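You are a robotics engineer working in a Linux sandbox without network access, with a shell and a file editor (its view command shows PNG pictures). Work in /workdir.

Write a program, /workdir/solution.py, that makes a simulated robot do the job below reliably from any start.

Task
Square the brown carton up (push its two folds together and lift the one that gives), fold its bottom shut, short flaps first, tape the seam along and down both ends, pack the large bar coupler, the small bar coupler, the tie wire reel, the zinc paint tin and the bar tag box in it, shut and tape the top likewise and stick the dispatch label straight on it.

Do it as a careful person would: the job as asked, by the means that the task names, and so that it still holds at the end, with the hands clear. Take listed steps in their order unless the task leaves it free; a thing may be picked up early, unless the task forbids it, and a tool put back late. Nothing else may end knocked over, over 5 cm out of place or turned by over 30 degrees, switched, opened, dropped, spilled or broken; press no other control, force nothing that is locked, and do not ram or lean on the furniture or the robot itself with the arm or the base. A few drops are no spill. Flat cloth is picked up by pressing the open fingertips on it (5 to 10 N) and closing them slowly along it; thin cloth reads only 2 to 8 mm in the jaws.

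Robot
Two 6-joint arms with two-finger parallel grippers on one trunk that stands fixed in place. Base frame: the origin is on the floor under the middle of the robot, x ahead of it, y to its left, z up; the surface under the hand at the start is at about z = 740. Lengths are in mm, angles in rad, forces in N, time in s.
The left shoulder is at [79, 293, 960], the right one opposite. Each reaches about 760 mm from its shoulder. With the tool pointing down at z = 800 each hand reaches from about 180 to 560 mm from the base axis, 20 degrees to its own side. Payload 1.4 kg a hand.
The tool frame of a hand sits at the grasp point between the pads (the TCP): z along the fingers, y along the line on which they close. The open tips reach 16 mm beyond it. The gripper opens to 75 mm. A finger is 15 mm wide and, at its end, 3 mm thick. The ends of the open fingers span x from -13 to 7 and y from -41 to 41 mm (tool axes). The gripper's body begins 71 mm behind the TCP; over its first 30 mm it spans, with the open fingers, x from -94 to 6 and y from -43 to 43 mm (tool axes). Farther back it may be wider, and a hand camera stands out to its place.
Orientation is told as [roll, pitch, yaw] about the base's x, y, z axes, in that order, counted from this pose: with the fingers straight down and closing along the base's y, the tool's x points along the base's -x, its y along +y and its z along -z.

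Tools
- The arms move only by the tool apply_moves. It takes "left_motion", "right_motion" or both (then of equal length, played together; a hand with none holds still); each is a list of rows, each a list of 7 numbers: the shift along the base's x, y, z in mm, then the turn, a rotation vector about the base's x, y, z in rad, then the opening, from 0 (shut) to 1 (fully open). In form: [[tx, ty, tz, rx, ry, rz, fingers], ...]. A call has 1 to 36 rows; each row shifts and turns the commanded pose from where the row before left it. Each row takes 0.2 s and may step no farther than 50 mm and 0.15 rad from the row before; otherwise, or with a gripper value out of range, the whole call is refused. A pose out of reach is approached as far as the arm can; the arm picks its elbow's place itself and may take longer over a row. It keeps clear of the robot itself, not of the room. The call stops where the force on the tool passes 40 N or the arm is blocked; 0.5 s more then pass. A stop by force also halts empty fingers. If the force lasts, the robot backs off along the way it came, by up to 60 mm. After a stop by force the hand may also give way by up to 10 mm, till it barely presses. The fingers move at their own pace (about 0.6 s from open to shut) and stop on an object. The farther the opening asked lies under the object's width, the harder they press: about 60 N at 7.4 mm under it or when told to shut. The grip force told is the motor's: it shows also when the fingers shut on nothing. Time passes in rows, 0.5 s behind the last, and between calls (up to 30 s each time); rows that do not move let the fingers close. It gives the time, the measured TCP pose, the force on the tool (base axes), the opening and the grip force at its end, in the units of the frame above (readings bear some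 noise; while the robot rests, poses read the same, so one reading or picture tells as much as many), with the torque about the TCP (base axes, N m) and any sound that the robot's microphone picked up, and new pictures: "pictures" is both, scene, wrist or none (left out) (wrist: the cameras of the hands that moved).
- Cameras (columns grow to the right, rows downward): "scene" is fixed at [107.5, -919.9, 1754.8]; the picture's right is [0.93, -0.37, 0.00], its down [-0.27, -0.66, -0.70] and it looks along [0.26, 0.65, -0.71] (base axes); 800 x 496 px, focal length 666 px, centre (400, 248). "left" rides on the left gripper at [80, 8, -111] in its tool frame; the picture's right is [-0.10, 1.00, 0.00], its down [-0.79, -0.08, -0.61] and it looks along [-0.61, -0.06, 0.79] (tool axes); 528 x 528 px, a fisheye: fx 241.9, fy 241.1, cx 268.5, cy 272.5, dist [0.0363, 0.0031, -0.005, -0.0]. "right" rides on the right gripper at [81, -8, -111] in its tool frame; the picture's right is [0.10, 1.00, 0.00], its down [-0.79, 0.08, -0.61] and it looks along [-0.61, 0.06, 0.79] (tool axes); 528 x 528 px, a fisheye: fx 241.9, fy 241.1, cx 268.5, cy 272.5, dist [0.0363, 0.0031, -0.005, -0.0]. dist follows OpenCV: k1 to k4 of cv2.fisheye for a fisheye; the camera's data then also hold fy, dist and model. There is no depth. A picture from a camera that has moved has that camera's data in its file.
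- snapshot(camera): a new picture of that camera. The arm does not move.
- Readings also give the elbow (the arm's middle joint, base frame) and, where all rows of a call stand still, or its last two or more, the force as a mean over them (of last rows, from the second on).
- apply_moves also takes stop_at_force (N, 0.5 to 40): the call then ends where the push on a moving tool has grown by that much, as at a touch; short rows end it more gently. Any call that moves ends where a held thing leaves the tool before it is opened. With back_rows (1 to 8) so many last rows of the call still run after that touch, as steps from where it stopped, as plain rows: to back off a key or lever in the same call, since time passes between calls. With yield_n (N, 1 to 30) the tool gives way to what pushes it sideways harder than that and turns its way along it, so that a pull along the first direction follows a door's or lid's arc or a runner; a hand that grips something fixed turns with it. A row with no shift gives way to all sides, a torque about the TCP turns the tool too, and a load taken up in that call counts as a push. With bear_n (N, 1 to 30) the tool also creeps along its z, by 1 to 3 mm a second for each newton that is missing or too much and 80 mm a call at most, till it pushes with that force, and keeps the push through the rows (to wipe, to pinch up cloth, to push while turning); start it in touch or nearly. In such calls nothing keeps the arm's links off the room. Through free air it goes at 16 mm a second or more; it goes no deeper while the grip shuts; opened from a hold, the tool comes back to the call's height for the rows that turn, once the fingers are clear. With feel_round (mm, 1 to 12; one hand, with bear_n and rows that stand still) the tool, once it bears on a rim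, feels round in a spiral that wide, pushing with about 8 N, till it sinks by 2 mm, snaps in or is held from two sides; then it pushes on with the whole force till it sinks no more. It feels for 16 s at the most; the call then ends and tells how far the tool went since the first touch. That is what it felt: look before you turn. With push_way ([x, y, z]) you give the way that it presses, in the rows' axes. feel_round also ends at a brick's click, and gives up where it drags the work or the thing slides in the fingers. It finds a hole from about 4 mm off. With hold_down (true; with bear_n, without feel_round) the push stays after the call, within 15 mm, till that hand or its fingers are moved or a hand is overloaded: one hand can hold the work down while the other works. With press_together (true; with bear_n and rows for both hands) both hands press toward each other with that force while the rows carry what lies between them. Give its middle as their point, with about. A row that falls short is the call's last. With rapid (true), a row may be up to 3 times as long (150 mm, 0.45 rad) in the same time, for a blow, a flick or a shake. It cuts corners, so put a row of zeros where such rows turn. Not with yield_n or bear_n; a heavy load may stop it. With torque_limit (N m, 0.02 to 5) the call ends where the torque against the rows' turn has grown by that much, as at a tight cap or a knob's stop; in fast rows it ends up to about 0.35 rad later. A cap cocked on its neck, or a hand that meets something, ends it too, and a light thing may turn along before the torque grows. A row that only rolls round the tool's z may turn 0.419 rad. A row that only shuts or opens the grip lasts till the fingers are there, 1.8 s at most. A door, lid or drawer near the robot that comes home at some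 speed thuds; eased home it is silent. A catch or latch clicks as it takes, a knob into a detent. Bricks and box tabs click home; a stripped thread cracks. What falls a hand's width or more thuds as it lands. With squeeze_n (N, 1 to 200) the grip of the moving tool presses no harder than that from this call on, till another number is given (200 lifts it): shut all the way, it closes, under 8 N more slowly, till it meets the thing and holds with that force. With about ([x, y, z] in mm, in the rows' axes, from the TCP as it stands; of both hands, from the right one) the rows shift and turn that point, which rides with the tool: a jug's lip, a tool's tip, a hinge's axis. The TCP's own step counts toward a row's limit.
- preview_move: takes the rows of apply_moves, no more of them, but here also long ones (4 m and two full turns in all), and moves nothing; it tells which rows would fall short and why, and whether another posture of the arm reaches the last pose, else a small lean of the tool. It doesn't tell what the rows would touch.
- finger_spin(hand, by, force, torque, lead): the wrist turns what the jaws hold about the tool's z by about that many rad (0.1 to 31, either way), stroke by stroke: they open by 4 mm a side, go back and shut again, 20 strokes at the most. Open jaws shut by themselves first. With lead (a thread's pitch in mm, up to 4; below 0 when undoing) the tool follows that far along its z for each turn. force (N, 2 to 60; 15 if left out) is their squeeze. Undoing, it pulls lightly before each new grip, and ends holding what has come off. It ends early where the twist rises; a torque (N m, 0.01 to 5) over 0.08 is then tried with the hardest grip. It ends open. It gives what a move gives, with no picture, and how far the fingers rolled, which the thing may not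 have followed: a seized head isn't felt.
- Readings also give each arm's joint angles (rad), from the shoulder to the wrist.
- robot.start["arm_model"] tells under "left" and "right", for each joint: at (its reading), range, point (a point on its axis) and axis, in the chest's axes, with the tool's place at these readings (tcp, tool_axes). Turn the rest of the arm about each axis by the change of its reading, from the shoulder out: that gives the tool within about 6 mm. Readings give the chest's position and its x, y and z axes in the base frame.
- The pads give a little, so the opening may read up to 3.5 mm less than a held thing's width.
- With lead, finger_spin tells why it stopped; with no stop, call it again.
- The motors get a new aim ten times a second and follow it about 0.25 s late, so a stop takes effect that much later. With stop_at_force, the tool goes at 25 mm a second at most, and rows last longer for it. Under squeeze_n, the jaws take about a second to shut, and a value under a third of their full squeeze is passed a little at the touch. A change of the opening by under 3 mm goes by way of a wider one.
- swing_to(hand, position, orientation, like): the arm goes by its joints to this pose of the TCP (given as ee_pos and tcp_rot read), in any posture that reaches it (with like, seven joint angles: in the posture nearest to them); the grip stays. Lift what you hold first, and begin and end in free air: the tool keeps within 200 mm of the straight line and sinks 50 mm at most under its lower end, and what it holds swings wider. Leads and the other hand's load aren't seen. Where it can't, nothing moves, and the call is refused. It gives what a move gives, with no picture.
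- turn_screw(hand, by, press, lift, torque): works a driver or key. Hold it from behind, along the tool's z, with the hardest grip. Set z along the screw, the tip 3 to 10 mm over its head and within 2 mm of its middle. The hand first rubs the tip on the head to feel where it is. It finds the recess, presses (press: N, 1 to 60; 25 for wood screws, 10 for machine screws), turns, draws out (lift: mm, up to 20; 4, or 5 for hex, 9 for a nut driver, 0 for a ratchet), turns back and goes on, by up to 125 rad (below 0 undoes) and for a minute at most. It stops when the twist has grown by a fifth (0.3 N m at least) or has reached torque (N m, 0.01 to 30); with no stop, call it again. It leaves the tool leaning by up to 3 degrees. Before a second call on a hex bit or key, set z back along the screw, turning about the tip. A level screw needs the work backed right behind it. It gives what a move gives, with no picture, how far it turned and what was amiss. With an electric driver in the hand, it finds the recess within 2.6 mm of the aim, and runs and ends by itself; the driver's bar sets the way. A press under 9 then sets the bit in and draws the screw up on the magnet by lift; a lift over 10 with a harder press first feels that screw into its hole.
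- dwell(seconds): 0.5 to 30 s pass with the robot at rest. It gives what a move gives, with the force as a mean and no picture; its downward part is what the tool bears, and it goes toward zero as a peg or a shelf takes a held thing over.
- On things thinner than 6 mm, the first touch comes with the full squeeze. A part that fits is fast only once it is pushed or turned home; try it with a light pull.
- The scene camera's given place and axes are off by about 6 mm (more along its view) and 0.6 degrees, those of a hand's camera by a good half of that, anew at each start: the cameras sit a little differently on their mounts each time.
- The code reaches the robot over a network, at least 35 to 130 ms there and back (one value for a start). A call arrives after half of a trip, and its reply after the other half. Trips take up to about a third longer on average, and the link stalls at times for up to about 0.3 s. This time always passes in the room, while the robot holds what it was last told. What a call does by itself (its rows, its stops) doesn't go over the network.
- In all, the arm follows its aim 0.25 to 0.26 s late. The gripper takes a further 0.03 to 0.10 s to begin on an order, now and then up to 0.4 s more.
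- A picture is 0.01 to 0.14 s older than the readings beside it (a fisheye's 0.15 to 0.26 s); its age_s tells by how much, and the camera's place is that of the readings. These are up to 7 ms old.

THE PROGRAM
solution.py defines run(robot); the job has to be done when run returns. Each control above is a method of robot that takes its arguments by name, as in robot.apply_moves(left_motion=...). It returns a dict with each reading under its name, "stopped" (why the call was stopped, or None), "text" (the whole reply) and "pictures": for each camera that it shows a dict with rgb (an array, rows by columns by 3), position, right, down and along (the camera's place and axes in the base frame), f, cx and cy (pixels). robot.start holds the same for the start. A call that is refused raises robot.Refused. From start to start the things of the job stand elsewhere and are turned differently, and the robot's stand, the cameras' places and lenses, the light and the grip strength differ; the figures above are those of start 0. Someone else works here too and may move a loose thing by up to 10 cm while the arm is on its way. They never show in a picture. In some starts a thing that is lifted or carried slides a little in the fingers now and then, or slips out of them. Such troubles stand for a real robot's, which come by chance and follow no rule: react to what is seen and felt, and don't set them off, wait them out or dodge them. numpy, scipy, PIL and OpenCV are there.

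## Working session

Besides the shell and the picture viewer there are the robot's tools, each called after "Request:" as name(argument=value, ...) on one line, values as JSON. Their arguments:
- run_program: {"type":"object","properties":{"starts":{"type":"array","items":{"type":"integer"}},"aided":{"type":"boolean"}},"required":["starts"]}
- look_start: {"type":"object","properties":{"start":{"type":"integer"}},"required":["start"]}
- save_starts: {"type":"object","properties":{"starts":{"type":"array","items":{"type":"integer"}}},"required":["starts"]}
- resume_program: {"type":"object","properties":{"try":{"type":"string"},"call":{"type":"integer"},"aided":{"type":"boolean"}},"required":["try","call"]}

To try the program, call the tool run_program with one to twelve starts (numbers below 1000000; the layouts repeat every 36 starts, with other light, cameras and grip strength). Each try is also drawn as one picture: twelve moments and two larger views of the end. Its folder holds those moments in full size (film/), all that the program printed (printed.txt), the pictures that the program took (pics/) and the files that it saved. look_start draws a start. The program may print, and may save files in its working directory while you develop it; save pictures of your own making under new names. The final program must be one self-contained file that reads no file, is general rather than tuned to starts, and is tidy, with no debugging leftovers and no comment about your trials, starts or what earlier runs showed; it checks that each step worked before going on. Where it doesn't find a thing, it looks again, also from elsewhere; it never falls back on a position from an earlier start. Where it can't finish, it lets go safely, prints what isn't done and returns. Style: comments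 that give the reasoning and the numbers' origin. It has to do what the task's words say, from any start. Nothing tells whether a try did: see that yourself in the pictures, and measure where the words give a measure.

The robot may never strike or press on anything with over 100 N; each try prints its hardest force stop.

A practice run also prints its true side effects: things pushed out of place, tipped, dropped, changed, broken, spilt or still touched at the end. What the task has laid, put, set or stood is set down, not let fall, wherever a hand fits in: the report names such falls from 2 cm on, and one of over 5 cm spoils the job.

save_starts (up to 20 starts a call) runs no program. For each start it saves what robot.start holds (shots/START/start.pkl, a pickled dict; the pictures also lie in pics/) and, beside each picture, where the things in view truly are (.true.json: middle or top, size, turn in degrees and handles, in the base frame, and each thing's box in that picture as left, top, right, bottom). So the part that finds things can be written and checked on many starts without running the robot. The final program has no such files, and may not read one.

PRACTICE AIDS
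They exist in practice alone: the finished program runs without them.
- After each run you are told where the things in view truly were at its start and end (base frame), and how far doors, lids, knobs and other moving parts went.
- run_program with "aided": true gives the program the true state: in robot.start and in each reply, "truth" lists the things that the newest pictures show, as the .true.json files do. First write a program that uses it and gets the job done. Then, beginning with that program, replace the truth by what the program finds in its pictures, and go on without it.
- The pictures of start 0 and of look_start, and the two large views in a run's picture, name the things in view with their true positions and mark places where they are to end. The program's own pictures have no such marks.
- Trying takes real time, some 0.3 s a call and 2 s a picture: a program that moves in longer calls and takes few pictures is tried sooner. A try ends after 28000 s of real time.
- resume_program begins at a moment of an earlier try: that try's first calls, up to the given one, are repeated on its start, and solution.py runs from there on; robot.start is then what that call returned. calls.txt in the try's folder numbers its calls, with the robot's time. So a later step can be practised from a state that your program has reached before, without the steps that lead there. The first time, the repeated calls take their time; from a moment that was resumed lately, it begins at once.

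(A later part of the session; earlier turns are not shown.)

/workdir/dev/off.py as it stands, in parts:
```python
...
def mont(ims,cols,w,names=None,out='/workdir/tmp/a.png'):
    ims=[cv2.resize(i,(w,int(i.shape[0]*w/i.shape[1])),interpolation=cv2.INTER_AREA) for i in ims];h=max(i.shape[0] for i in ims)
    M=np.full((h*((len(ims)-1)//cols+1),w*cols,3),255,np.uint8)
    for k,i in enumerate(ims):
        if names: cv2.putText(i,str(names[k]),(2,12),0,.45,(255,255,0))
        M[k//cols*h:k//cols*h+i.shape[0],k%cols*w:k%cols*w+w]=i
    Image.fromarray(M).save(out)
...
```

Request:
run_program(starts=[103,104,105,106,107,108,109,110,111,112,113,114])

```text
start 103: the program ran to its end; ended at 1025 s after 485 calls; force stops 0; side effects: none; picture: runs/101_start103/film.png
truly, at the start (base frame, mm): brown carton middle [510.0, -10.0, 742.0], turned -74.0 degrees; large bar coupler middle [332.0, 313.0, 756.0], turned 113.0 degrees; brown carton inside top [467.0, -22.0, 828.0], turned -74.0 degrees; small bar coupler middle [422.0, 301.0, 753.0], turned 36.0 degrees; tie wire reel middle [423.0, 410.0, 755.0], turned -87.0 degrees; zinc paint tin middle [515.0, 441.0, 760.0], turned 19.0 degrees; bar tag box middle [463.0, 189.0, 755.0], turned -104.0 degrees; dispatch label middle [590.0, 243.0, 815.0], turned -87.0 degrees; brown carton left bottom flap middle [414.0, -1.0, 749.0], turned to 0.0 degrees (shut 90.0, open 0.0); brown carton front bottom flap middle [419.0, -36.0, 742.0], turned to 0.0 degrees (shut 90.0, open 0.0); brown carton left wall middle [500.0, 23.0, 749.0], turned to 2.0 degrees (shut 90.0, open 0.0); brown carton back bottom flap middle [465.0, -199.0, 752.0], turned to 0.0 degrees (shut 90.0, open 0.0); brown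 carton back wall middle [555.0, -174.0, 752.0], turned to 178.0 degrees (shut 90.0, open 0.0); brown carton left top flap middle [587.0, 48.0, 749.0], turned to 0.0 degrees (shut 90.0, open 0.0); brown carton front top flap middle [600.0, 15.0, 742.0], turned to 0.0 degrees (shut 90.0, open 0.0); brown carton back top flap middle [646.0, -149.0, 752.0], turned to 0.0 degrees (shut 90.0, open 0.0)
truly, at the end (base frame, mm): brown carton middle [537.0, -127.0, 792.0], turned -83.0 degrees; dispatch label middle [411.0, -140.0, 845.0], turned -173.0 degrees; brown carton right top flap middle [460.0, -216.0, 839.0], turned to 89.9 degrees (shut 90.0, open 0.0); brown carton back top flap middle [408.0, -143.0, 843.0], turned to 90.2 degrees (shut 90.0, open 0.0); brown carton front top flap middle [494.0, -132.0, 843.0], turned to 90.1 degrees (shut 90.0, open 0.0)
truly, parts that move: brown carton left bottom flap turns from 90 (shut) to 0 (open) degrees: 0 at the start, 0 to 163.6 on the way, 89.7 at the end; brown carton front bottom flap turns from 90 (shut) to 0 (open) degrees: 0 at the start, -4.9 to 90.3 on the way, 90 at the end; brown carton left wall turns from 90 (shut) to 0 (open) degrees: 2 at the start, 2 to 135 on the way, 89.7 at the end; brown carton back bottom flap turns from 90 (shut) to 0 (open) degrees: 0 at the start, -5.1 to 90.3 on the way, 90 at the end; brown carton back wall turns from 90 (shut) to 0 (open) degrees: 178 at the start, 45 to 178 on the way, 90.3 at the end; brown carton left top flap turns from 90 (shut) to 0 (open) degrees: 0 at the start, 0 to 163.6 on the way, 89.9 at the end; brown carton front top flap turns from 90 (shut) to 0 (open) degrees: 0 at the start, -1.4 to 90.3 on the way, 90.1 at the end; brown carton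 back top flap turns from 90 (shut) to 0 (open) degrees: 0 at the start, 0 to 90.3 on the way, 90.2 at the end
All done.

start 104: the program ran to its end; ended at 488 s after 238 calls; force stops 0; side effects: none; picture: runs/101_start104/film.png
truly, at the start (base frame, mm): brown carton middle [347.0, -67.0, 742.0], turned -58.0 degrees; large bar coupler middle [263.0, 195.0, 756.0], turned 112.0 degrees; brown carton inside top [309.0, -90.0, 828.0], turned -58.0 degrees; small bar coupler middle [361.0, 141.0, 753.0], turned -83.0 degrees; tie wire reel middle [448.0, 210.0, 755.0], turned 38.0 degrees; zinc paint tin middle [333.0, 336.0, 760.0], turned -60.0 degrees; bar tag box middle [520.0, 325.0, 755.0], turned -84.0 degrees; dispatch label middle [548.0, 205.0, 815.0], turned -89.0 degrees; brown carton left bottom flap middle [252.0, -84.0, 749.0], turned to 0.0 degrees (shut 90.0, open 0.0); brown carton left wall middle [329.0, -37.0, 749.0], turned to 2.0 degrees (shut 90.0, open 0.0); brown carton front bottom flap middle [267.0, -116.0, 742.0], turned to 0.0 degrees (shut 90.0, open 0.0); brown carton left top flap middle [405.0, 11.0, 749.0], turned to 0.0 degrees (shut 90.0, open 0.0); brown carton front top flap middle [427.0, -17.0, 742.0], turned to 0.0 degrees (shut 90.0, open 0.0); brown carton back bottom flap middle [357.0, -260.0, 752.0], turned to 0.0 degrees (shut 90.0, open 0.0); brown carton back wall middle [437.0, -211.0, 752.0], turned to 178.0 degrees (shut 90.0, open 0.0); brown carton back top flap middle [516.0, -162.0, 752.0], turned to 0.0 degrees (shut 90.0, open 0.0)
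truly, at the end (base frame, mm): brown carton middle [403.0, -117.0, 868.0], turned -59.0 degrees; large bar coupler middle [263.0, 195.0, 756.0], turned 112.0 degrees; brown carton inside top [460.0, -83.0, 939.0], turned -59.0 degrees; small bar coupler middle [362.0, 201.0, 753.0], turned -82.0 degrees; tie wire reel middle [448.0, 210.0, 755.0], turned 38.0 degrees; zinc paint tin middle [333.0, 336.0, 760.0], turned -60.0 degrees; bar tag box middle [520.0, 325.0, 755.0], turned -84.0 degrees; dispatch label middle [548.0, 205.0, 815.0], turned -89.0 degrees; brown carton right bottom flap middle [521.0, -244.0, 977.0], turned to 1.4 degrees (shut 90.0, open 0.0); brown carton back bottom flap middle [542.0, -148.0, 1005.0], turned to -0.6 degrees (shut 90.0, open 0.0); brown carton front bottom flap middle [376.0, -133.0, 957.0], turned to 0.8 degrees (shut 90.0, open 0.0); brown carton left bottom flap middle [398.0, -36.0, 977.0], turned to 1.5 degrees (shut 90.0, open 0.0); brown carton right wall middle [547.0, -229.0, 892.0], turned to 55.1 degrees (shut 90.0, open 0.0); brown carton back wall middle [569.0, -132.0, 916.0], turned to 124.9 degrees (shut 90.0, open 0.0); brown carton left wall middle [425.0, -20.0, 893.0], turned to 55.1 degrees (shut 90.0, open 0.0)
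truly, parts that move: brown carton left bottom flap turns from 90 (shut) to 0 (open) degrees: 0 at the start, 0 to 2.7 on the way, 1.5 at the end; brown carton left wall turns from 90 (shut) to 0 (open) degrees: 2 at the start, 2 to 135 on the way, 55.1 at the end; brown carton front bottom flap turns from 90 (shut) to 0 (open) degrees: 0 at the start, 0 to 0.8 on the way, 0.8 at the end; brown carton left top flap turns from 90 (shut) to 0 (open) degrees: 0 at the start, 0 to 0 on the way, 0 at the end; brown carton front top flap turns from 90 (shut) to 0 (open) degrees: 0 at the start, 0 to 2 on the way, 2 at the end; brown carton back bottom flap turns from 90 (shut) to 0 (open) degrees: 0 at the start, -0.6 to 0 on the way, -0.6 at the end; brown carton back wall turns from 90 (shut) to 0 (open) degrees: 178 at the start, 45 to 178 on the way, 124.9 at the end; brown carton back top flap turns from 90 (shut) to 0 (open) degrees: 0 at the start, 0 to 0.1 on the way, 0.1 at the end
stand it with its bottom up: the carton fell back
stand it with its bottom up: the carton fell back
stand it with its bottom up: the carton does not look as it should
stand it with its bottom up: the carton does not look as it should
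stand it with its bottom up: the carton does not look as it should
stand it with its bottom up: the carton does not look as it should
stand it with its bottom up: the carton does not look as it should
stand it with its bottom up: the carton does not look as it should
Not done: stand it with its bottom up; fold the bottom in; tape the bottom; turn the carton over; pack the large bar coupler; pack the small bar coupler; pack the tie wire reel; pack the zinc paint tin; pack the bar tag box; fold the top in; tape the top; lay the label on; press the label down

start 105: the program ran to its end; ended at 1018 s after 479 calls; force stops 0; side effects: none; picture: runs/101_start105/film.png
truly, at the start (base frame, mm): brown carton middle [327.0, -67.0, 742.0], turned -83.0 degrees; large bar coupler middle [426.0, 397.0, 756.0], turned -31.0 degrees; brown carton inside top [282.0, -72.0, 828.0], turned -83.0 degrees; small bar coupler middle [594.0, 301.0, 753.0], turned -57.0 degrees; tie wire reel middle [444.0, 238.0, 755.0], turned -151.0 degrees; zinc paint tin middle [322.0, 359.0, 760.0], turned -50.0 degrees; bar tag box middle [341.0, 163.0, 755.0], turned -8.0 degrees; dispatch label middle [557.0, 164.0, 815.0], turned -111.0 degrees; brown carton left bottom flap middle [233.0, -43.0, 749.0], turned to 0.0 degrees (shut 90.0, open 0.0); brown carton left wall middle [322.0, -32.0, 749.0], turned to 2.0 degrees (shut 90.0, open 0.0); brown carton front bottom flap middle [234.0, -78.0, 742.0], turned to 0.0 degrees (shut 90.0, open 0.0); brown carton left top flap middle [412.0, -21.0, 749.0], turned to 0.0 degrees (shut 90.0, open 0.0); brown carton front top flap middle [420.0, -55.0, 742.0], turned to 0.0 degrees (shut 90.0, open 0.0); brown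 carton back bottom flap middle [255.0, -247.0, 752.0], turned to 0.0 degrees (shut 90.0, open 0.0); brown carton back wall middle [348.0, -235.0, 752.0], turned to 178.0 degrees (shut 90.0, open 0.0); brown carton right bottom flap middle [263.0, -281.0, 745.0], turned to -0.0 degrees (shut 90.0, open 0.0)
truly, at the end (base frame, mm): brown carton middle [535.0, -125.0, 792.0], turned -82.0 degrees; dispatch label middle [410.0, -144.0, 845.0], turned -172.0 degrees; brown carton right top flap middle [460.0, -216.0, 839.0], turned to 89.9 degrees (shut 90.0, open 0.0); brown carton back top flap middle [406.0, -145.0, 843.0], turned to 90.2 degrees (shut 90.0, open 0.0)
truly, parts that move: brown carton left bottom flap turns from 90 (shut) to 0 (open) degrees: 0 at the start, 0 to 162.3 on the way, 89.7 at the end; brown carton left wall turns from 90 (shut) to 0 (open) degrees: 2 at the start, 2 to 134.9 on the way, 89.4 at the end; brown carton front bottom flap turns from 90 (shut) to 0 (open) degrees: 0 at the start, -6.2 to 90.3 on the way, 90 at the end; brown carton left top flap turns from 90 (shut) to 0 (open) degrees: 0 at the start, 0 to 163.6 on the way, 89.9 at the end; brown carton front top flap turns from 90 (shut) to 0 (open) degrees: 0 at the start, -0.4 to 90.3 on the way, 90.1 at the end; brown carton back bottom flap turns from 90 (shut) to 0 (open) degrees: 0 at the start, -7.1 to 90.3 on the way, 90 at the end; brown carton back wall turns from 90 (shut) to 0 (open) degrees: 178 at the start, 45.1 to 178 on the way, 90.6 at the end; brown carton right bottom flap turns from 90 (shut) to 0 (open) degrees: -0 at the start, -0 to 162.4 on the way, 89.7 at the end
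square the carton up: a fingertip slipped off its fold
All done.

start 106: the program ran to its end; ended at 1099 s after 509 calls; force stops 0; side effects: none; picture: runs/101_start106/film.png
truly, at the start (base frame, mm): brown carton middle [460.0, 5.0, 742.0], turned -90.0 degrees; large bar coupler middle [442.0, 289.0, 756.0], turned 78.0 degrees; brown carton inside top [415.0, 5.0, 828.0], turned -90.0 degrees; small bar coupler middle [358.0, 170.0, 753.0], turned -20.0 degrees; tie wire reel middle [460.0, 205.0, 755.0], turned -90.0 degrees; zinc paint tin middle [416.0, 371.0, 760.0], turned 47.0 degrees; bar tag box middle [529.0, 401.0, 755.0], turned 134.0 degrees; dispatch label middle [605.0, 220.0, 815.0], turned -90.0 degrees; brown carton front bottom flap middle [366.0, 5.0, 742.0], turned to 0.0 degrees (shut 90.0, open 0.0); brown carton left bottom flap middle [370.0, 40.0, 749.0], turned to 0.0 degrees (shut 90.0, open 0.0); brown carton back bottom flap middle [366.0, -165.0, 752.0], turned to 0.0 degrees (shut 90.0, open 0.0); brown carton left wall middle [460.0, 40.0, 749.0], turned to 2.0 degrees (shut 90.0, open 0.0); brown carton back wall middle [460.0, -165.0, 752.0], turned to 178.0 degrees (shut 90.0, open 0.0); brown carton left top flap middle [550.0, 40.0, 749.0], turned to 0.0 degrees (shut 90.0, open 0.0); brown carton front top flap middle [554.0, 5.0, 742.0], turned to 0.0 degrees (shut 90.0, open 0.0); brown carton back top flap middle [554.0, -165.0, 752.0], turned to 0.0 degrees (shut 90.0, open 0.0)
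truly, at the end (base frame, mm): brown carton middle [537.0, -125.0, 792.0], turned -82.0 degrees; dispatch label middle [412.0, -142.0, 845.0], turned -172.0 degrees; brown carton right top flap middle [462.0, -214.0, 839.0], turned to 89.9 degrees (shut 90.0, open 0.0); brown carton back top flap middle [408.0, -142.0, 843.0], turned to 90.1 degrees (shut 90.0, open 0.0)
truly, parts that move: brown carton front bottom flap turns from 90 (shut) to 0 (open) degrees: 0 at the start, 0 to 90.3 on the way, 90 at the end; brown carton left bottom flap turns from 90 (shut) to 0 (open) degrees: 0 at the start, 0 to 164.2 on the way, 89.7 at the end; brown carton back bottom flap turns from 90 (shut) to 0 (open) degrees: 0 at the start, 0 to 90.3 on the way, 90 at the end; brown carton left wall turns from 90 (shut) to 0 (open) degrees: 2 at the start, 2 to 133.6 on the way, 89.9 at the end; brown carton back wall turns from 90 (shut) to 0 (open) degrees: 178 at the start, 46.4 to 178 on the way, 90.1 at the end; brown carton left top flap turns from 90 (shut) to 0 (open) degrees: 0 at the start, 0 to 164.2 on the way, 89.9 at the end; brown carton front top flap turns from 90 (shut) to 0 (open) degrees: 0 at the start, -0.8 to 90.3 on the way, 90.1 at the end; brown carton back top flap turns from 90 (shut) to 0 (open) degrees: 0 at the start, 0 to 90.3 on the way, 90.1 at the end
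fold the bottom in: the carton does not look as it should
All done.

start 107: the program ran to its end; ended at 961 s after 451 calls; force stops 0; side effects: none; picture: runs/101_start107/film.png
truly, at the start (base frame, mm): large bar coupler middle [343.0, 280.0, 756.0], turned 127.0 degrees; brown carton inside top [404.0, -7.0, 828.0], turned -84.0 degrees; small bar coupler middle [525.0, 170.0, 753.0], turned -6.0 degrees; tie wire reel middle [444.0, 195.0, 755.0], turned 132.0 degrees; zinc paint tin middle [420.0, 415.0, 760.0], turned 123.0 degrees; bar tag box middle [609.0, 403.0, 755.0], turned -131.0 degrees; dispatch label middle [604.0, 231.0, 815.0], turned -91.0 degrees; brown carton left bottom flap middle [355.0, 23.0, 749.0], turned to 0.0 degrees (shut 90.0, open 0.0); brown carton front bottom flap middle [355.0, -13.0, 742.0], turned to 0.0 degrees (shut 90.0, open 0.0); brown carton left wall middle [445.0, 32.0, 749.0], turned to 2.0 degrees (shut 90.0, open 0.0); brown carton back bottom flap middle [373.0, -182.0, 752.0], turned to 0.0 degrees (shut 90.0, open 0.0); brown carton back wall middle [467.0, -171.0, 752.0], turned to 178.0 degrees (shut 90.0, open 0.0); brown carton left top flap middle [534.0, 42.0, 749.0], turned to 0.0 degrees (shut 90.0, open 0.0); brown carton front top flap middle [542.0, 8.0, 742.0], turned to 0.0 degrees (shut 90.0, open 0.0); brown carton back top flap middle [560.0, -161.0, 752.0], turned to 0.0 degrees (shut 90.0, open 0.0); label feeder middle [630.0, 230.0, 777.0], turned -91.0 degrees
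truly, at the end (base frame, mm): brown carton middle [544.0, -126.0, 792.0], turned -83.0 degrees; dispatch label middle [417.0, -146.0, 845.0], turned -173.0 degrees; brown carton right top flap middle [468.0, -216.0, 839.0], turned to 89.9 degrees (shut 90.0, open 0.0); brown carton back top flap middle [415.0, -144.0, 843.0], turned to 90.1 degrees (shut 90.0, open 0.0)
truly, parts that move: brown carton left bottom flap turns from 90 (shut) to 0 (open) degrees: 0 at the start, 0 to 164.1 on the way, 89.7 at the end; brown carton front bottom flap turns from 90 (shut) to 0 (open) degrees: 0 at the start, 0 to 90.3 on the way, 90 at the end; brown carton left wall turns from 90 (shut) to 0 (open) degrees: 2 at the start, 2 to 135 on the way, 89.4 at the end; brown carton back bottom flap turns from 90 (shut) to 0 (open) degrees: 0 at the start, -0.4 to 90.3 on the way, 90 at the end; brown carton back wall turns from 90 (shut) to 0 (open) degrees: 178 at the start, 45 to 178 on the way, 90.6 at the end; brown carton left top flap turns from 90 (shut) to 0 (open) degrees: 0 at the start, 0 to 163.5 on the way, 89.9 at the end; brown carton front top flap turns from 90 (shut) to 0 (open) degrees: 0 at the start, 0 to 90.3 on the way, 90.1 at the end; brown carton back top flap turns from 90 (shut) to 0 (open) degrees: 0 at the start, -0.3 to 90.3 on the way, 90.1 at the end
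All done.

start 108: the program ran to its end; ended at 930 s after 444 calls; force stops 0; side effects: none; picture: runs/101_start108/film.png
truly, at the start (base frame, mm): brown carton middle [412.0, -123.0, 742.0], turned -85.0 degrees; large bar coupler middle [316.0, 50.0, 756.0], turned 179.0 degrees; brown carton inside top [367.0, -127.0, 828.0], turned -85.0 degrees; small bar coupler middle [349.0, 333.0, 753.0], turned -74.0 degrees; tie wire reel middle [401.0, 97.0, 755.0], turned 152.0 degrees; zinc paint tin middle [352.0, 212.0, 760.0], turned 169.0 degrees; bar tag box middle [441.0, 320.0, 755.0], turned -104.0 degrees; dispatch label middle [542.0, 159.0, 815.0], turned -112.0 degrees; brown carton left bottom flap middle [319.0, -96.0, 749.0], turned to 0.0 degrees (shut 90.0, open 0.0); brown carton front bottom flap middle [318.0, -131.0, 742.0], turned to 0.0 degrees (shut 90.0, open 0.0); brown carton left wall middle [409.0, -88.0, 749.0], turned to 2.0 degrees (shut 90.0, open 0.0); brown carton left top flap middle [498.0, -81.0, 749.0], turned to 0.0 degrees (shut 90.0, open 0.0); brown carton back bottom flap middle [332.0, -301.0, 752.0], turned to 0.0 degrees (shut 90.0, open 0.0); brown carton front top flap middle [505.0, -116.0, 742.0], turned to 0.0 degrees (shut 90.0, open 0.0); brown carton back wall middle [426.0, -293.0, 752.0], turned to 178.0 degrees (shut 90.0, open 0.0); brown carton back top flap middle [519.0, -285.0, 752.0], turned to 0.0 degrees (shut 90.0, open 0.0)
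truly, at the end (base frame, mm): brown carton middle [535.0, -132.0, 792.0], turned -85.0 degrees; dispatch label middle [408.0, -144.0, 845.0], turned -174.0 degrees; brown carton right top flap middle [455.0, -218.0, 839.0], turned to 89.8 degrees (shut 90.0, open 0.0); brown carton back top flap middle [405.0, -144.0, 843.0], turned to 90.1 degrees (shut 90.0, open 0.0)
truly, parts that move: brown carton left bottom flap turns from 90 (shut) to 0 (open) degrees: 0 at the start, 0 to 163.7 on the way, 89.7 at the end; brown carton front bottom flap turns from 90 (shut) to 0 (open) degrees: 0 at the start, -1.9 to 90.3 on the way, 90 at the end; brown carton left wall turns from 90 (shut) to 0 (open) degrees: 2 at the start, 2 to 133.6 on the way, 89.5 at the end; brown carton left top flap turns from 90 (shut) to 0 (open) degrees: 0 at the start, 0 to 164.2 on the way, 89.9 at the end; brown carton back bottom flap turns from 90 (shut) to 0 (open) degrees: 0 at the start, -1.3 to 90.3 on the way, 90 at the end; brown carton front top flap turns from 90 (shut) to 0 (open) degrees: 0 at the start, -1.4 to 90.3 on the way, 90.1 at the end; brown carton back wall turns from 90 (shut) to 0 (open) degrees: 178 at the start, 46.4 to 178 on the way, 90.5 at the end; brown carton back top flap turns from 90 (shut) to 0 (open) degrees: 0 at the start, -0.8 to 90.3 on the way, 90.1 at the end
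All done.

start 109: the program ran to its end; ended at 959 s after 444 calls; force stops 0; side effects: none; picture: runs/101_start109/film.png
truly, at the start (base frame, mm): brown carton middle [360.0, -145.0, 742.0], turned -90.0 degrees; large bar coupler middle [269.0, 209.0, 756.0], turned -13.0 degrees; brown carton inside top [315.0, -145.0, 828.0], turned -90.0 degrees; small bar coupler middle [284.0, 15.0, 753.0], turned 34.0 degrees; tie wire reel middle [209.0, 97.0, 755.0], turned 84.0 degrees; zinc paint tin middle [369.0, 62.0, 760.0], turned -11.0 degrees; bar tag box middle [432.0, 258.0, 755.0], turned -26.0 degrees; dispatch label middle [505.0, 70.0, 815.0], turned -90.0 degrees; brown carton left bottom flap middle [270.0, -110.0, 749.0], turned to 0.0 degrees (shut 90.0, open 0.0); brown carton left wall middle [360.0, -110.0, 749.0], turned to 2.0 degrees (shut 90.0, open 0.0); brown carton front bottom flap middle [266.0, -145.0, 742.0], turned to 0.0 degrees (shut 90.0, open 0.0); brown carton left top flap middle [450.0, -110.0, 749.0], turned to 0.0 degrees (shut 90.0, open 0.0); brown carton front top flap middle [454.0, -145.0, 742.0], turned to 0.0 degrees (shut 90.0, open 0.0); brown carton back wall middle [360.0, -315.0, 752.0], turned to 178.0 degrees (shut 90.0, open 0.0); brown carton back bottom flap middle [266.0, -315.0, 752.0], turned to 0.0 degrees (shut 90.0, open 0.0); brown carton back top flap middle [454.0, -315.0, 752.0], turned to 0.0 degrees (shut 90.0, open 0.0)
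truly, at the end (base frame, mm): brown carton middle [506.0, -127.0, 792.0], turned -84.0 degrees; dispatch label middle [380.0, -147.0, 845.0], turned -173.0 degrees; brown carton right top flap middle [429.0, -215.0, 839.0], turned to 89.9 degrees (shut 90.0, open 0.0); brown carton back top flap middle [377.0, -142.0, 843.0], turned to 90.1 degrees (shut 90.0, open 0.0); brown carton front top flap middle [463.0, -132.0, 843.0], turned to 90.1 degrees (shut 90.0, open 0.0)
truly, parts that move: brown carton left bottom flap turns from 90 (shut) to 0 (open) degrees: 0 at the start, 0 to 163.6 on the way, 89.7 at the end; brown carton left wall turns from 90 (shut) to 0 (open) degrees: 2 at the start, 2 to 135 on the way, 89.7 at the end; brown carton front bottom flap turns from 90 (shut) to 0 (open) degrees: 0 at the start, -3.7 to 90.3 on the way, 90 at the end; brown carton left top flap turns from 90 (shut) to 0 (open) degrees: 0 at the start, 0 to 163.3 on the way, 89.9 at the end; brown carton front top flap turns from 90 (shut) to 0 (open) degrees: 0 at the start, -0.6 to 90.3 on the way, 90.1 at the end; brown carton back wall turns from 90 (shut) to 0 (open) degrees: 178 at the start, 45 to 178 on the way, 90.3 at the end; brown carton back bottom flap turns from 90 (shut) to 0 (open) degrees: 0 at the start, -3.8 to 90.3 on the way, 90 at the end; brown carton back top flap turns from 90 (shut) to 0 (open) degrees: 0 at the start, -0.1 to 90.3 on the way, 90.1 at the end
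tape the bottom: the tape gun has slipped out of the fingers
All done.

start 110: the program ran to its end; ended at 1011 s after 478 calls; force stops 0; side effects: none; picture: runs/101_start110/film.png
truly, at the start (base frame, mm): brown carton middle [410.0, -145.0, 742.0], turned -90.0 degrees; large bar coupler middle [311.0, 214.0, 756.0], turned -173.0 degrees; brown carton inside top [365.0, -145.0, 828.0], turned -90.0 degrees; small bar coupler middle [423.0, 61.0, 753.0], turned 125.0 degrees; tie wire reel middle [285.0, 31.0, 755.0], turned -175.0 degrees; zinc paint tin middle [405.0, 250.0, 760.0], turned 73.0 degrees; bar tag box middle [418.0, 147.0, 755.0], turned -172.0 degrees; dispatch label middle [555.0, 70.0, 815.0], turned -90.0 degrees; brown carton front bottom flap middle [316.0, -145.0, 742.0], turned to 0.0 degrees (shut 90.0, open 0.0); brown carton left bottom flap middle [320.0, -110.0, 749.0], turned to 0.0 degrees (shut 90.0, open 0.0); brown carton left wall middle [410.0, -110.0, 749.0], turned to 2.0 degrees (shut 90.0, open 0.0); brown carton back bottom flap middle [316.0, -315.0, 752.0], turned to 0.0 degrees (shut 90.0, open 0.0); brown carton back wall middle [410.0, -315.0, 752.0], turned to 178.0 degrees (shut 90.0, open 0.0); brown carton left top flap middle [500.0, -110.0, 749.0], turned to 0.0 degrees (shut 90.0, open 0.0); brown carton front top flap middle [504.0, -145.0, 742.0], turned to 0.0 degrees (shut 90.0, open 0.0); brown carton back top flap middle [504.0, -315.0, 752.0], turned to 0.0 degrees (shut 90.0, open 0.0)
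truly, at the end (base frame, mm): brown carton middle [539.0, -120.0, 792.0], turned -83.0 degrees; dispatch label middle [413.0, -138.0, 845.0], turned -174.0 degrees; brown carton right top flap middle [462.0, -210.0, 839.0], turned to 89.9 degrees (shut 90.0, open 0.0); brown carton back top flap middle [409.0, -138.0, 843.0], turned to 90.1 degrees (shut 90.0, open 0.0)
truly, parts that move: brown carton front bottom flap turns from 90 (shut) to 0 (open) degrees: 0 at the start, -3.8 to 90.3 on the way, 90 at the end; brown carton left bottom flap turns from 90 (shut) to 0 (open) degrees: 0 at the start, 0 to 163.4 on the way, 89.7 at the end; brown carton left wall turns from 90 (shut) to 0 (open) degrees: 2 at the start, 2 to 133.6 on the way, 89.6 at the end; brown carton back bottom flap turns from 90 (shut) to 0 (open) degrees: 0 at the start, -3.8 to 90.3 on the way, 90 at the end; brown carton back wall turns from 90 (shut) to 0 (open) degrees: 178 at the start, 46.4 to 178 on the way, 90.4 at the end; brown carton left top flap turns from 90 (shut) to 0 (open) degrees: 0 at the start, 0 to 163.4 on the way, 89.9 at the end; brown carton front top flap turns from 90 (shut) to 0 (open) degrees: 0 at the start, -1.4 to 90.3 on the way, 90 at the end; brown carton back top flap turns from 90 (shut) to 0 (open) degrees: 0 at the start, 0 to 90.3 on the way, 90.1 at the end
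pack the large bar coupler: the large bar coupler has come down on something
All done.

start 111: the program ran to its end; ended at 1048 s after 503 calls; force stops 0; side effects: none; picture: runs/101_start111/film.png
truly, at the start (base frame, mm): large bar coupler middle [218.0, 175.0, 756.0], turned 161.0 degrees; brown carton inside top [367.0, -28.0, 828.0], turned -122.0 degrees; small bar coupler middle [581.0, 314.0, 753.0], turned 177.0 degrees; tie wire reel middle [248.0, 307.0, 755.0], turned 162.0 degrees; zinc paint tin middle [321.0, 162.0, 760.0], turned -58.0 degrees; bar tag box middle [336.0, 385.0, 755.0], turned 102.0 degrees; dispatch label middle [521.0, 168.0, 815.0], turned -96.0 degrees; brown carton front bottom flap middle [325.0, -2.0, 742.0], turned to 0.0 degrees (shut 90.0, open 0.0); brown carton left bottom flap middle [347.0, 25.0, 749.0], turned to 0.0 degrees (shut 90.0, open 0.0); brown carton back bottom flap middle [236.0, -147.0, 752.0], turned to 0.0 degrees (shut 90.0, open 0.0); brown carton left wall middle [424.0, -22.0, 749.0], turned to 2.0 degrees (shut 90.0, open 0.0); brown carton back wall middle [315.0, -196.0, 752.0], turned to 178.0 degrees (shut 90.0, open 0.0); label feeder middle [547.0, 166.0, 777.0], turned -96.0 degrees; brown carton left top flap middle [500.0, -70.0, 749.0], turned to 0.0 degrees (shut 90.0, open 0.0); brown carton front top flap middle [485.0, -102.0, 742.0], turned to 0.0 degrees (shut 90.0, open 0.0); brown carton back top flap middle [395.0, -246.0, 752.0], turned to 0.0 degrees (shut 90.0, open 0.0)
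truly, at the end (base frame, mm): brown carton middle [543.0, -123.0, 792.0], turned -82.0 degrees; dispatch label middle [414.0, -144.0, 845.0], turned -173.0 degrees; brown carton right top flap middle [467.0, -213.0, 839.0], turned to 89.9 degrees (shut 90.0, open 0.0); brown carton back top flap middle [413.0, -142.0, 843.0], turned to 90.1 degrees (shut 90.0, open 0.0)
truly, parts that move: brown carton front bottom flap turns from 90 (shut) to 0 (open) degrees: 0 at the start, -1.5 to 90.3 on the way, 90 at the end; brown carton left bottom flap turns from 90 (shut) to 0 (open) degrees: 0 at the start, 0 to 163.8 on the way, 89.7 at the end; brown carton back bottom flap turns from 90 (shut) to 0 (open) degrees: 0 at the start, -0.1 to 90.3 on the way, 90 at the end; brown carton left wall turns from 90 (shut) to 0 (open) degrees: 2 at the start, 2 to 134.6 on the way, 89.4 at the end; brown carton back wall turns from 90 (shut) to 0 (open) degrees: 178 at the start, 45.4 to 178 on the way, 90.6 at the end; brown carton left top flap turns from 90 (shut) to 0 (open) degrees: 0 at the start, 0 to 163.9 on the way, 89.9 at the end; brown carton front top flap turns from 90 (shut) to 0 (open) degrees: 0 at the start, 0 to 90.3 on the way, 90.1 at the end; brown carton back top flap turns from 90 (shut) to 0 (open) degrees: 0 at the start, 0 to 90.3 on the way, 90.1 at the end
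square the carton up: a fingertip slipped off its fold
All done.

start 112: the program ran to its end; ended at 1046 s after 480 calls; force stops 0; side effects: none; picture: runs/101_start112/film.png
truly, at the start (base frame, mm): large bar coupler middle [297.0, 89.0, 756.0], turned -177.0 degrees; brown carton inside top [415.0, -145.0, 828.0], turned -90.0 degrees; small bar coupler middle [340.0, 220.0, 753.0], turned -120.0 degrees; tie wire reel middle [488.0, 22.0, 755.0], turned 95.0 degrees; zinc paint tin middle [362.0, 138.0, 760.0], turned 86.0 degrees; bar tag box middle [444.0, 137.0, 755.0], turned 88.0 degrees; dispatch label middle [605.0, 70.0, 815.0], turned -90.0 degrees; brown carton left bottom flap middle [370.0, -110.0, 749.0], turned to 0.0 degrees (shut 90.0, open 0.0); brown carton front bottom flap middle [366.0, -145.0, 742.0], turned to 0.0 degrees (shut 90.0, open 0.0); brown carton left wall middle [460.0, -110.0, 749.0], turned to 2.0 degrees (shut 90.0, open 0.0); brown carton back bottom flap middle [366.0, -315.0, 752.0], turned to 0.0 degrees (shut 90.0, open 0.0); brown carton back wall middle [460.0, -315.0, 752.0], turned to 178.0 degrees (shut 90.0, open 0.0); brown carton left top flap middle [550.0, -110.0, 749.0], turned to 0.0 degrees (shut 90.0, open 0.0); brown carton front top flap middle [554.0, -145.0, 742.0], turned to 0.0 degrees (shut 90.0, open 0.0); label feeder middle [631.0, 70.0, 777.0], turned -90.0 degrees; brown carton back top flap middle [554.0, -315.0, 752.0], turned to 0.0 degrees (shut 90.0, open 0.0)
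truly, at the end (base frame, mm): brown carton middle [536.0, -126.0, 792.0], turned -83.0 degrees; dispatch label middle [406.0, -145.0, 845.0], turned -172.0 degrees; brown carton right top flap middle [460.0, -215.0, 839.0], turned to 89.9 degrees (shut 90.0, open 0.0); brown carton back top flap middle [407.0, -143.0, 843.0], turned to 90.1 degrees (shut 90.0, open 0.0)
truly, parts that move: brown carton left bottom flap turns from 90 (shut) to 0 (open) degrees: 0 at the start, 0 to 162.6 on the way, 89.7 at the end; brown carton front bottom flap turns from 90 (shut) to 0 (open) degrees: 0 at the start, -6.3 to 90.3 on the way, 90 at the end; brown carton left wall turns from 90 (shut) to 0 (open) degrees: 2 at the start, 2 to 133.9 on the way, 89.6 at the end; brown carton back bottom flap turns from 90 (shut) to 0 (open) degrees: 0 at the start, -6.8 to 90.3 on the way, 90 at the end; brown carton back wall turns from 90 (shut) to 0 (open) degrees: 178 at the start, 46.1 to 178 on the way, 90.4 at the end; brown carton left top flap turns from 90 (shut) to 0 (open) degrees: 0 at the start, 0 to 163.9 on the way, 89.9 at the end; brown carton front top flap turns from 90 (shut) to 0 (open) degrees: 0 at the start, -0.3 to 90.3 on the way, 90.1 at the end; brown carton back top flap turns from 90 (shut) to 0 (open) degrees: 0 at the start, 0 to 90.3 on the way, 90.1 at the end
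All done.

start 113: the program ran to its end; ended at 1037 s after 484 calls; force stops 0; side effects: none; picture: runs/101_start113/film.png
truly, at the start (base frame, mm): brown carton middle [410.0, -145.0, 742.0], turned -90.0 degrees; large bar coupler middle [305.0, 55.0, 756.0], turned -90.0 degrees; brown carton inside top [365.0, -145.0, 828.0], turned -90.0 degrees; small bar coupler middle [471.0, 259.0, 753.0], turned -47.0 degrees; tie wire reel middle [402.0, 46.0, 755.0], turned -95.0 degrees; zinc paint tin middle [314.0, 213.0, 760.0], turned -29.0 degrees; bar tag box middle [495.0, 185.0, 755.0], turned 0.0 degrees; dispatch label middle [555.0, 70.0, 815.0], turned -90.0 degrees; brown carton left bottom flap middle [320.0, -110.0, 749.0], turned to 0.0 degrees (shut 90.0, open 0.0); brown carton front bottom flap middle [316.0, -145.0, 742.0], turned to 0.0 degrees (shut 90.0, open 0.0); brown carton left wall middle [410.0, -110.0, 749.0], turned to 2.0 degrees (shut 90.0, open 0.0); brown carton back bottom flap middle [316.0, -315.0, 752.0], turned to 0.0 degrees (shut 90.0, open 0.0); brown carton left top flap middle [500.0, -110.0, 749.0], turned to 0.0 degrees (shut 90.0, open 0.0); brown carton back wall middle [410.0, -315.0, 752.0], turned to 178.0 degrees (shut 90.0, open 0.0); brown carton front top flap middle [504.0, -145.0, 742.0], turned to 0.0 degrees (shut 90.0, open 0.0); brown carton back top flap middle [504.0, -315.0, 752.0], turned to 0.0 degrees (shut 90.0, open 0.0)
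truly, at the end (base frame, mm): brown carton middle [543.0, -128.0, 792.0], turned -84.0 degrees; dispatch label middle [416.0, -143.0, 845.0], turned -173.0 degrees; brown carton right top flap middle [465.0, -216.0, 839.0], turned to 89.8 degrees (shut 90.0, open 0.0); brown carton back top flap middle [414.0, -143.0, 843.0], turned to 90.1 degrees (shut 90.0, open 0.0)
truly, parts that move: brown carton left bottom flap turns from 90 (shut) to 0 (open) degrees: 0 at the start, 0 to 162.6 on the way, 89.7 at the end; brown carton front bottom flap turns from 90 (shut) to 0 (open) degrees: 0 at the start, -2.8 to 90.3 on the way, 90 at the end; brown carton left wall turns from 90 (shut) to 0 (open) degrees: 2 at the start, 2 to 133.6 on the way, 89.5 at the end; brown carton back bottom flap turns from 90 (shut) to 0 (open) degrees: 0 at the start, -2.6 to 90.3 on the way, 90 at the end; brown carton left top flap turns from 90 (shut) to 0 (open) degrees: 0 at the start, 0 to 163.5 on the way, 89.8 at the end; brown carton back wall turns from 90 (shut) to 0 (open) degrees: 178 at the start, 46.4 to 178 on the way, 90.5 at the end; brown carton front top flap turns from 90 (shut) to 0 (open) degrees: 0 at the start, -0.4 to 90.3 on the way, 90.1 at the end; brown carton back top flap turns from 90 (shut) to 0 (open) degrees: 0 at the start, 0 to 90.3 on the way, 90.1 at the end
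pack the tie wire reel: the tie wire reel has slipped out of the fingers
All done.

start 114: the program ran to its end; ended at 1036 s after 486 calls; force stops 0; side effects: none; picture: runs/101_start114/film.png
truly, at the start (base frame, mm): brown carton middle [465.0, -76.0, 742.0], turned -67.0 degrees; large bar coupler middle [445.0, 153.0, 756.0], turned -118.0 degrees; brown carton inside top [424.0, -94.0, 828.0], turned -67.0 degrees; small bar coupler middle [460.0, 305.0, 753.0], turned 91.0 degrees; tie wire reel middle [570.0, 206.0, 755.0], turned -56.0 degrees; zinc paint tin middle [380.0, 327.0, 760.0], turned -34.0 degrees; bar tag box middle [568.0, 358.0, 755.0], turned 43.0 degrees; dispatch label middle [697.0, 182.0, 815.0], turned -99.0 degrees; brown carton left bottom flap middle [368.0, -80.0, 749.0], turned to 0.0 degrees (shut 90.0, open 0.0); brown carton front bottom flap middle [379.0, -113.0, 742.0], turned to 0.0 degrees (shut 90.0, open 0.0); brown carton left wall middle [451.0, -44.0, 749.0], turned to 2.0 degrees (shut 90.0, open 0.0); brown carton back bottom flap middle [445.0, -270.0, 752.0], turned to 0.0 degrees (shut 90.0, open 0.0); brown carton left top flap middle [534.0, -9.0, 749.0], turned to 0.0 degrees (shut 90.0, open 0.0); brown carton back wall middle [532.0, -233.0, 752.0], turned to 178.0 degrees (shut 90.0, open 0.0); brown carton front top flap middle [551.0, -40.0, 742.0], turned to 0.0 degrees (shut 90.0, open 0.0); brown carton back top flap middle [618.0, -196.0, 752.0], turned to 0.0 degrees (shut 90.0, open 0.0)
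truly, at the end (base frame, mm): brown carton middle [554.0, -120.0, 792.0], turned -83.0 degrees; dispatch label middle [430.0, -137.0, 845.0], turned -173.0 degrees; brown carton right top flap middle [478.0, -210.0, 839.0], turned to 89.9 degrees (shut 90.0, open 0.0); brown carton back top flap middle [425.0, -138.0, 843.0], turned to 90.1 degrees (shut 90.0, open 0.0)
truly, parts that move: brown carton left bottom flap turns from 90 (shut) to 0 (open) degrees: 0 at the start, 0 to 163.4 on the way, 89.7 at the end; brown carton front bottom flap turns from 90 (shut) to 0 (open) degrees: 0 at the start, -5 to 90.3 on the way, 90 at the end; brown carton left wall turns from 90 (shut) to 0 (open) degrees: 2 at the start, 2 to 134.2 on the way, 89.4 at the end; brown carton back bottom flap turns from 90 (shut) to 0 (open) degrees: 0 at the start, -5.1 to 90.3 on the way, 90 at the end; brown carton left top flap turns from 90 (shut) to 0 (open) degrees: 0 at the start, 0 to 164.5 on the way, 89.9 at the end; brown carton back wall turns from 90 (shut) to 0 (open) degrees: 178 at the start, 45.8 to 178 on the way, 90.6 at the end; brown carton front top flap turns from 90 (shut) to 0 (open) degrees: 0 at the start, 0 to 90.3 on the way, 90.1 at the end; brown carton back top flap turns from 90 (shut) to 0 (open) degrees: 0 at the start, 0 to 90.3 on the way, 90.1 at the end
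All done.
```

```bash
cd /workdir; cat > tmp/t2.py <<'E'
exec(open('/workdir/dev/off.py').read())
ims=[];ns=[]
for s in range(103,115):
    f=sorted(glob.glob(f'runs/101_start{s}/film/*.png'))[-1]
    ims.append(np.array(Image.open(f).convert('RGB')));ns.append(s)
mont(ims,3,520,ns)
E
python3 tmp/t2.py
```

```text
(no output)
```

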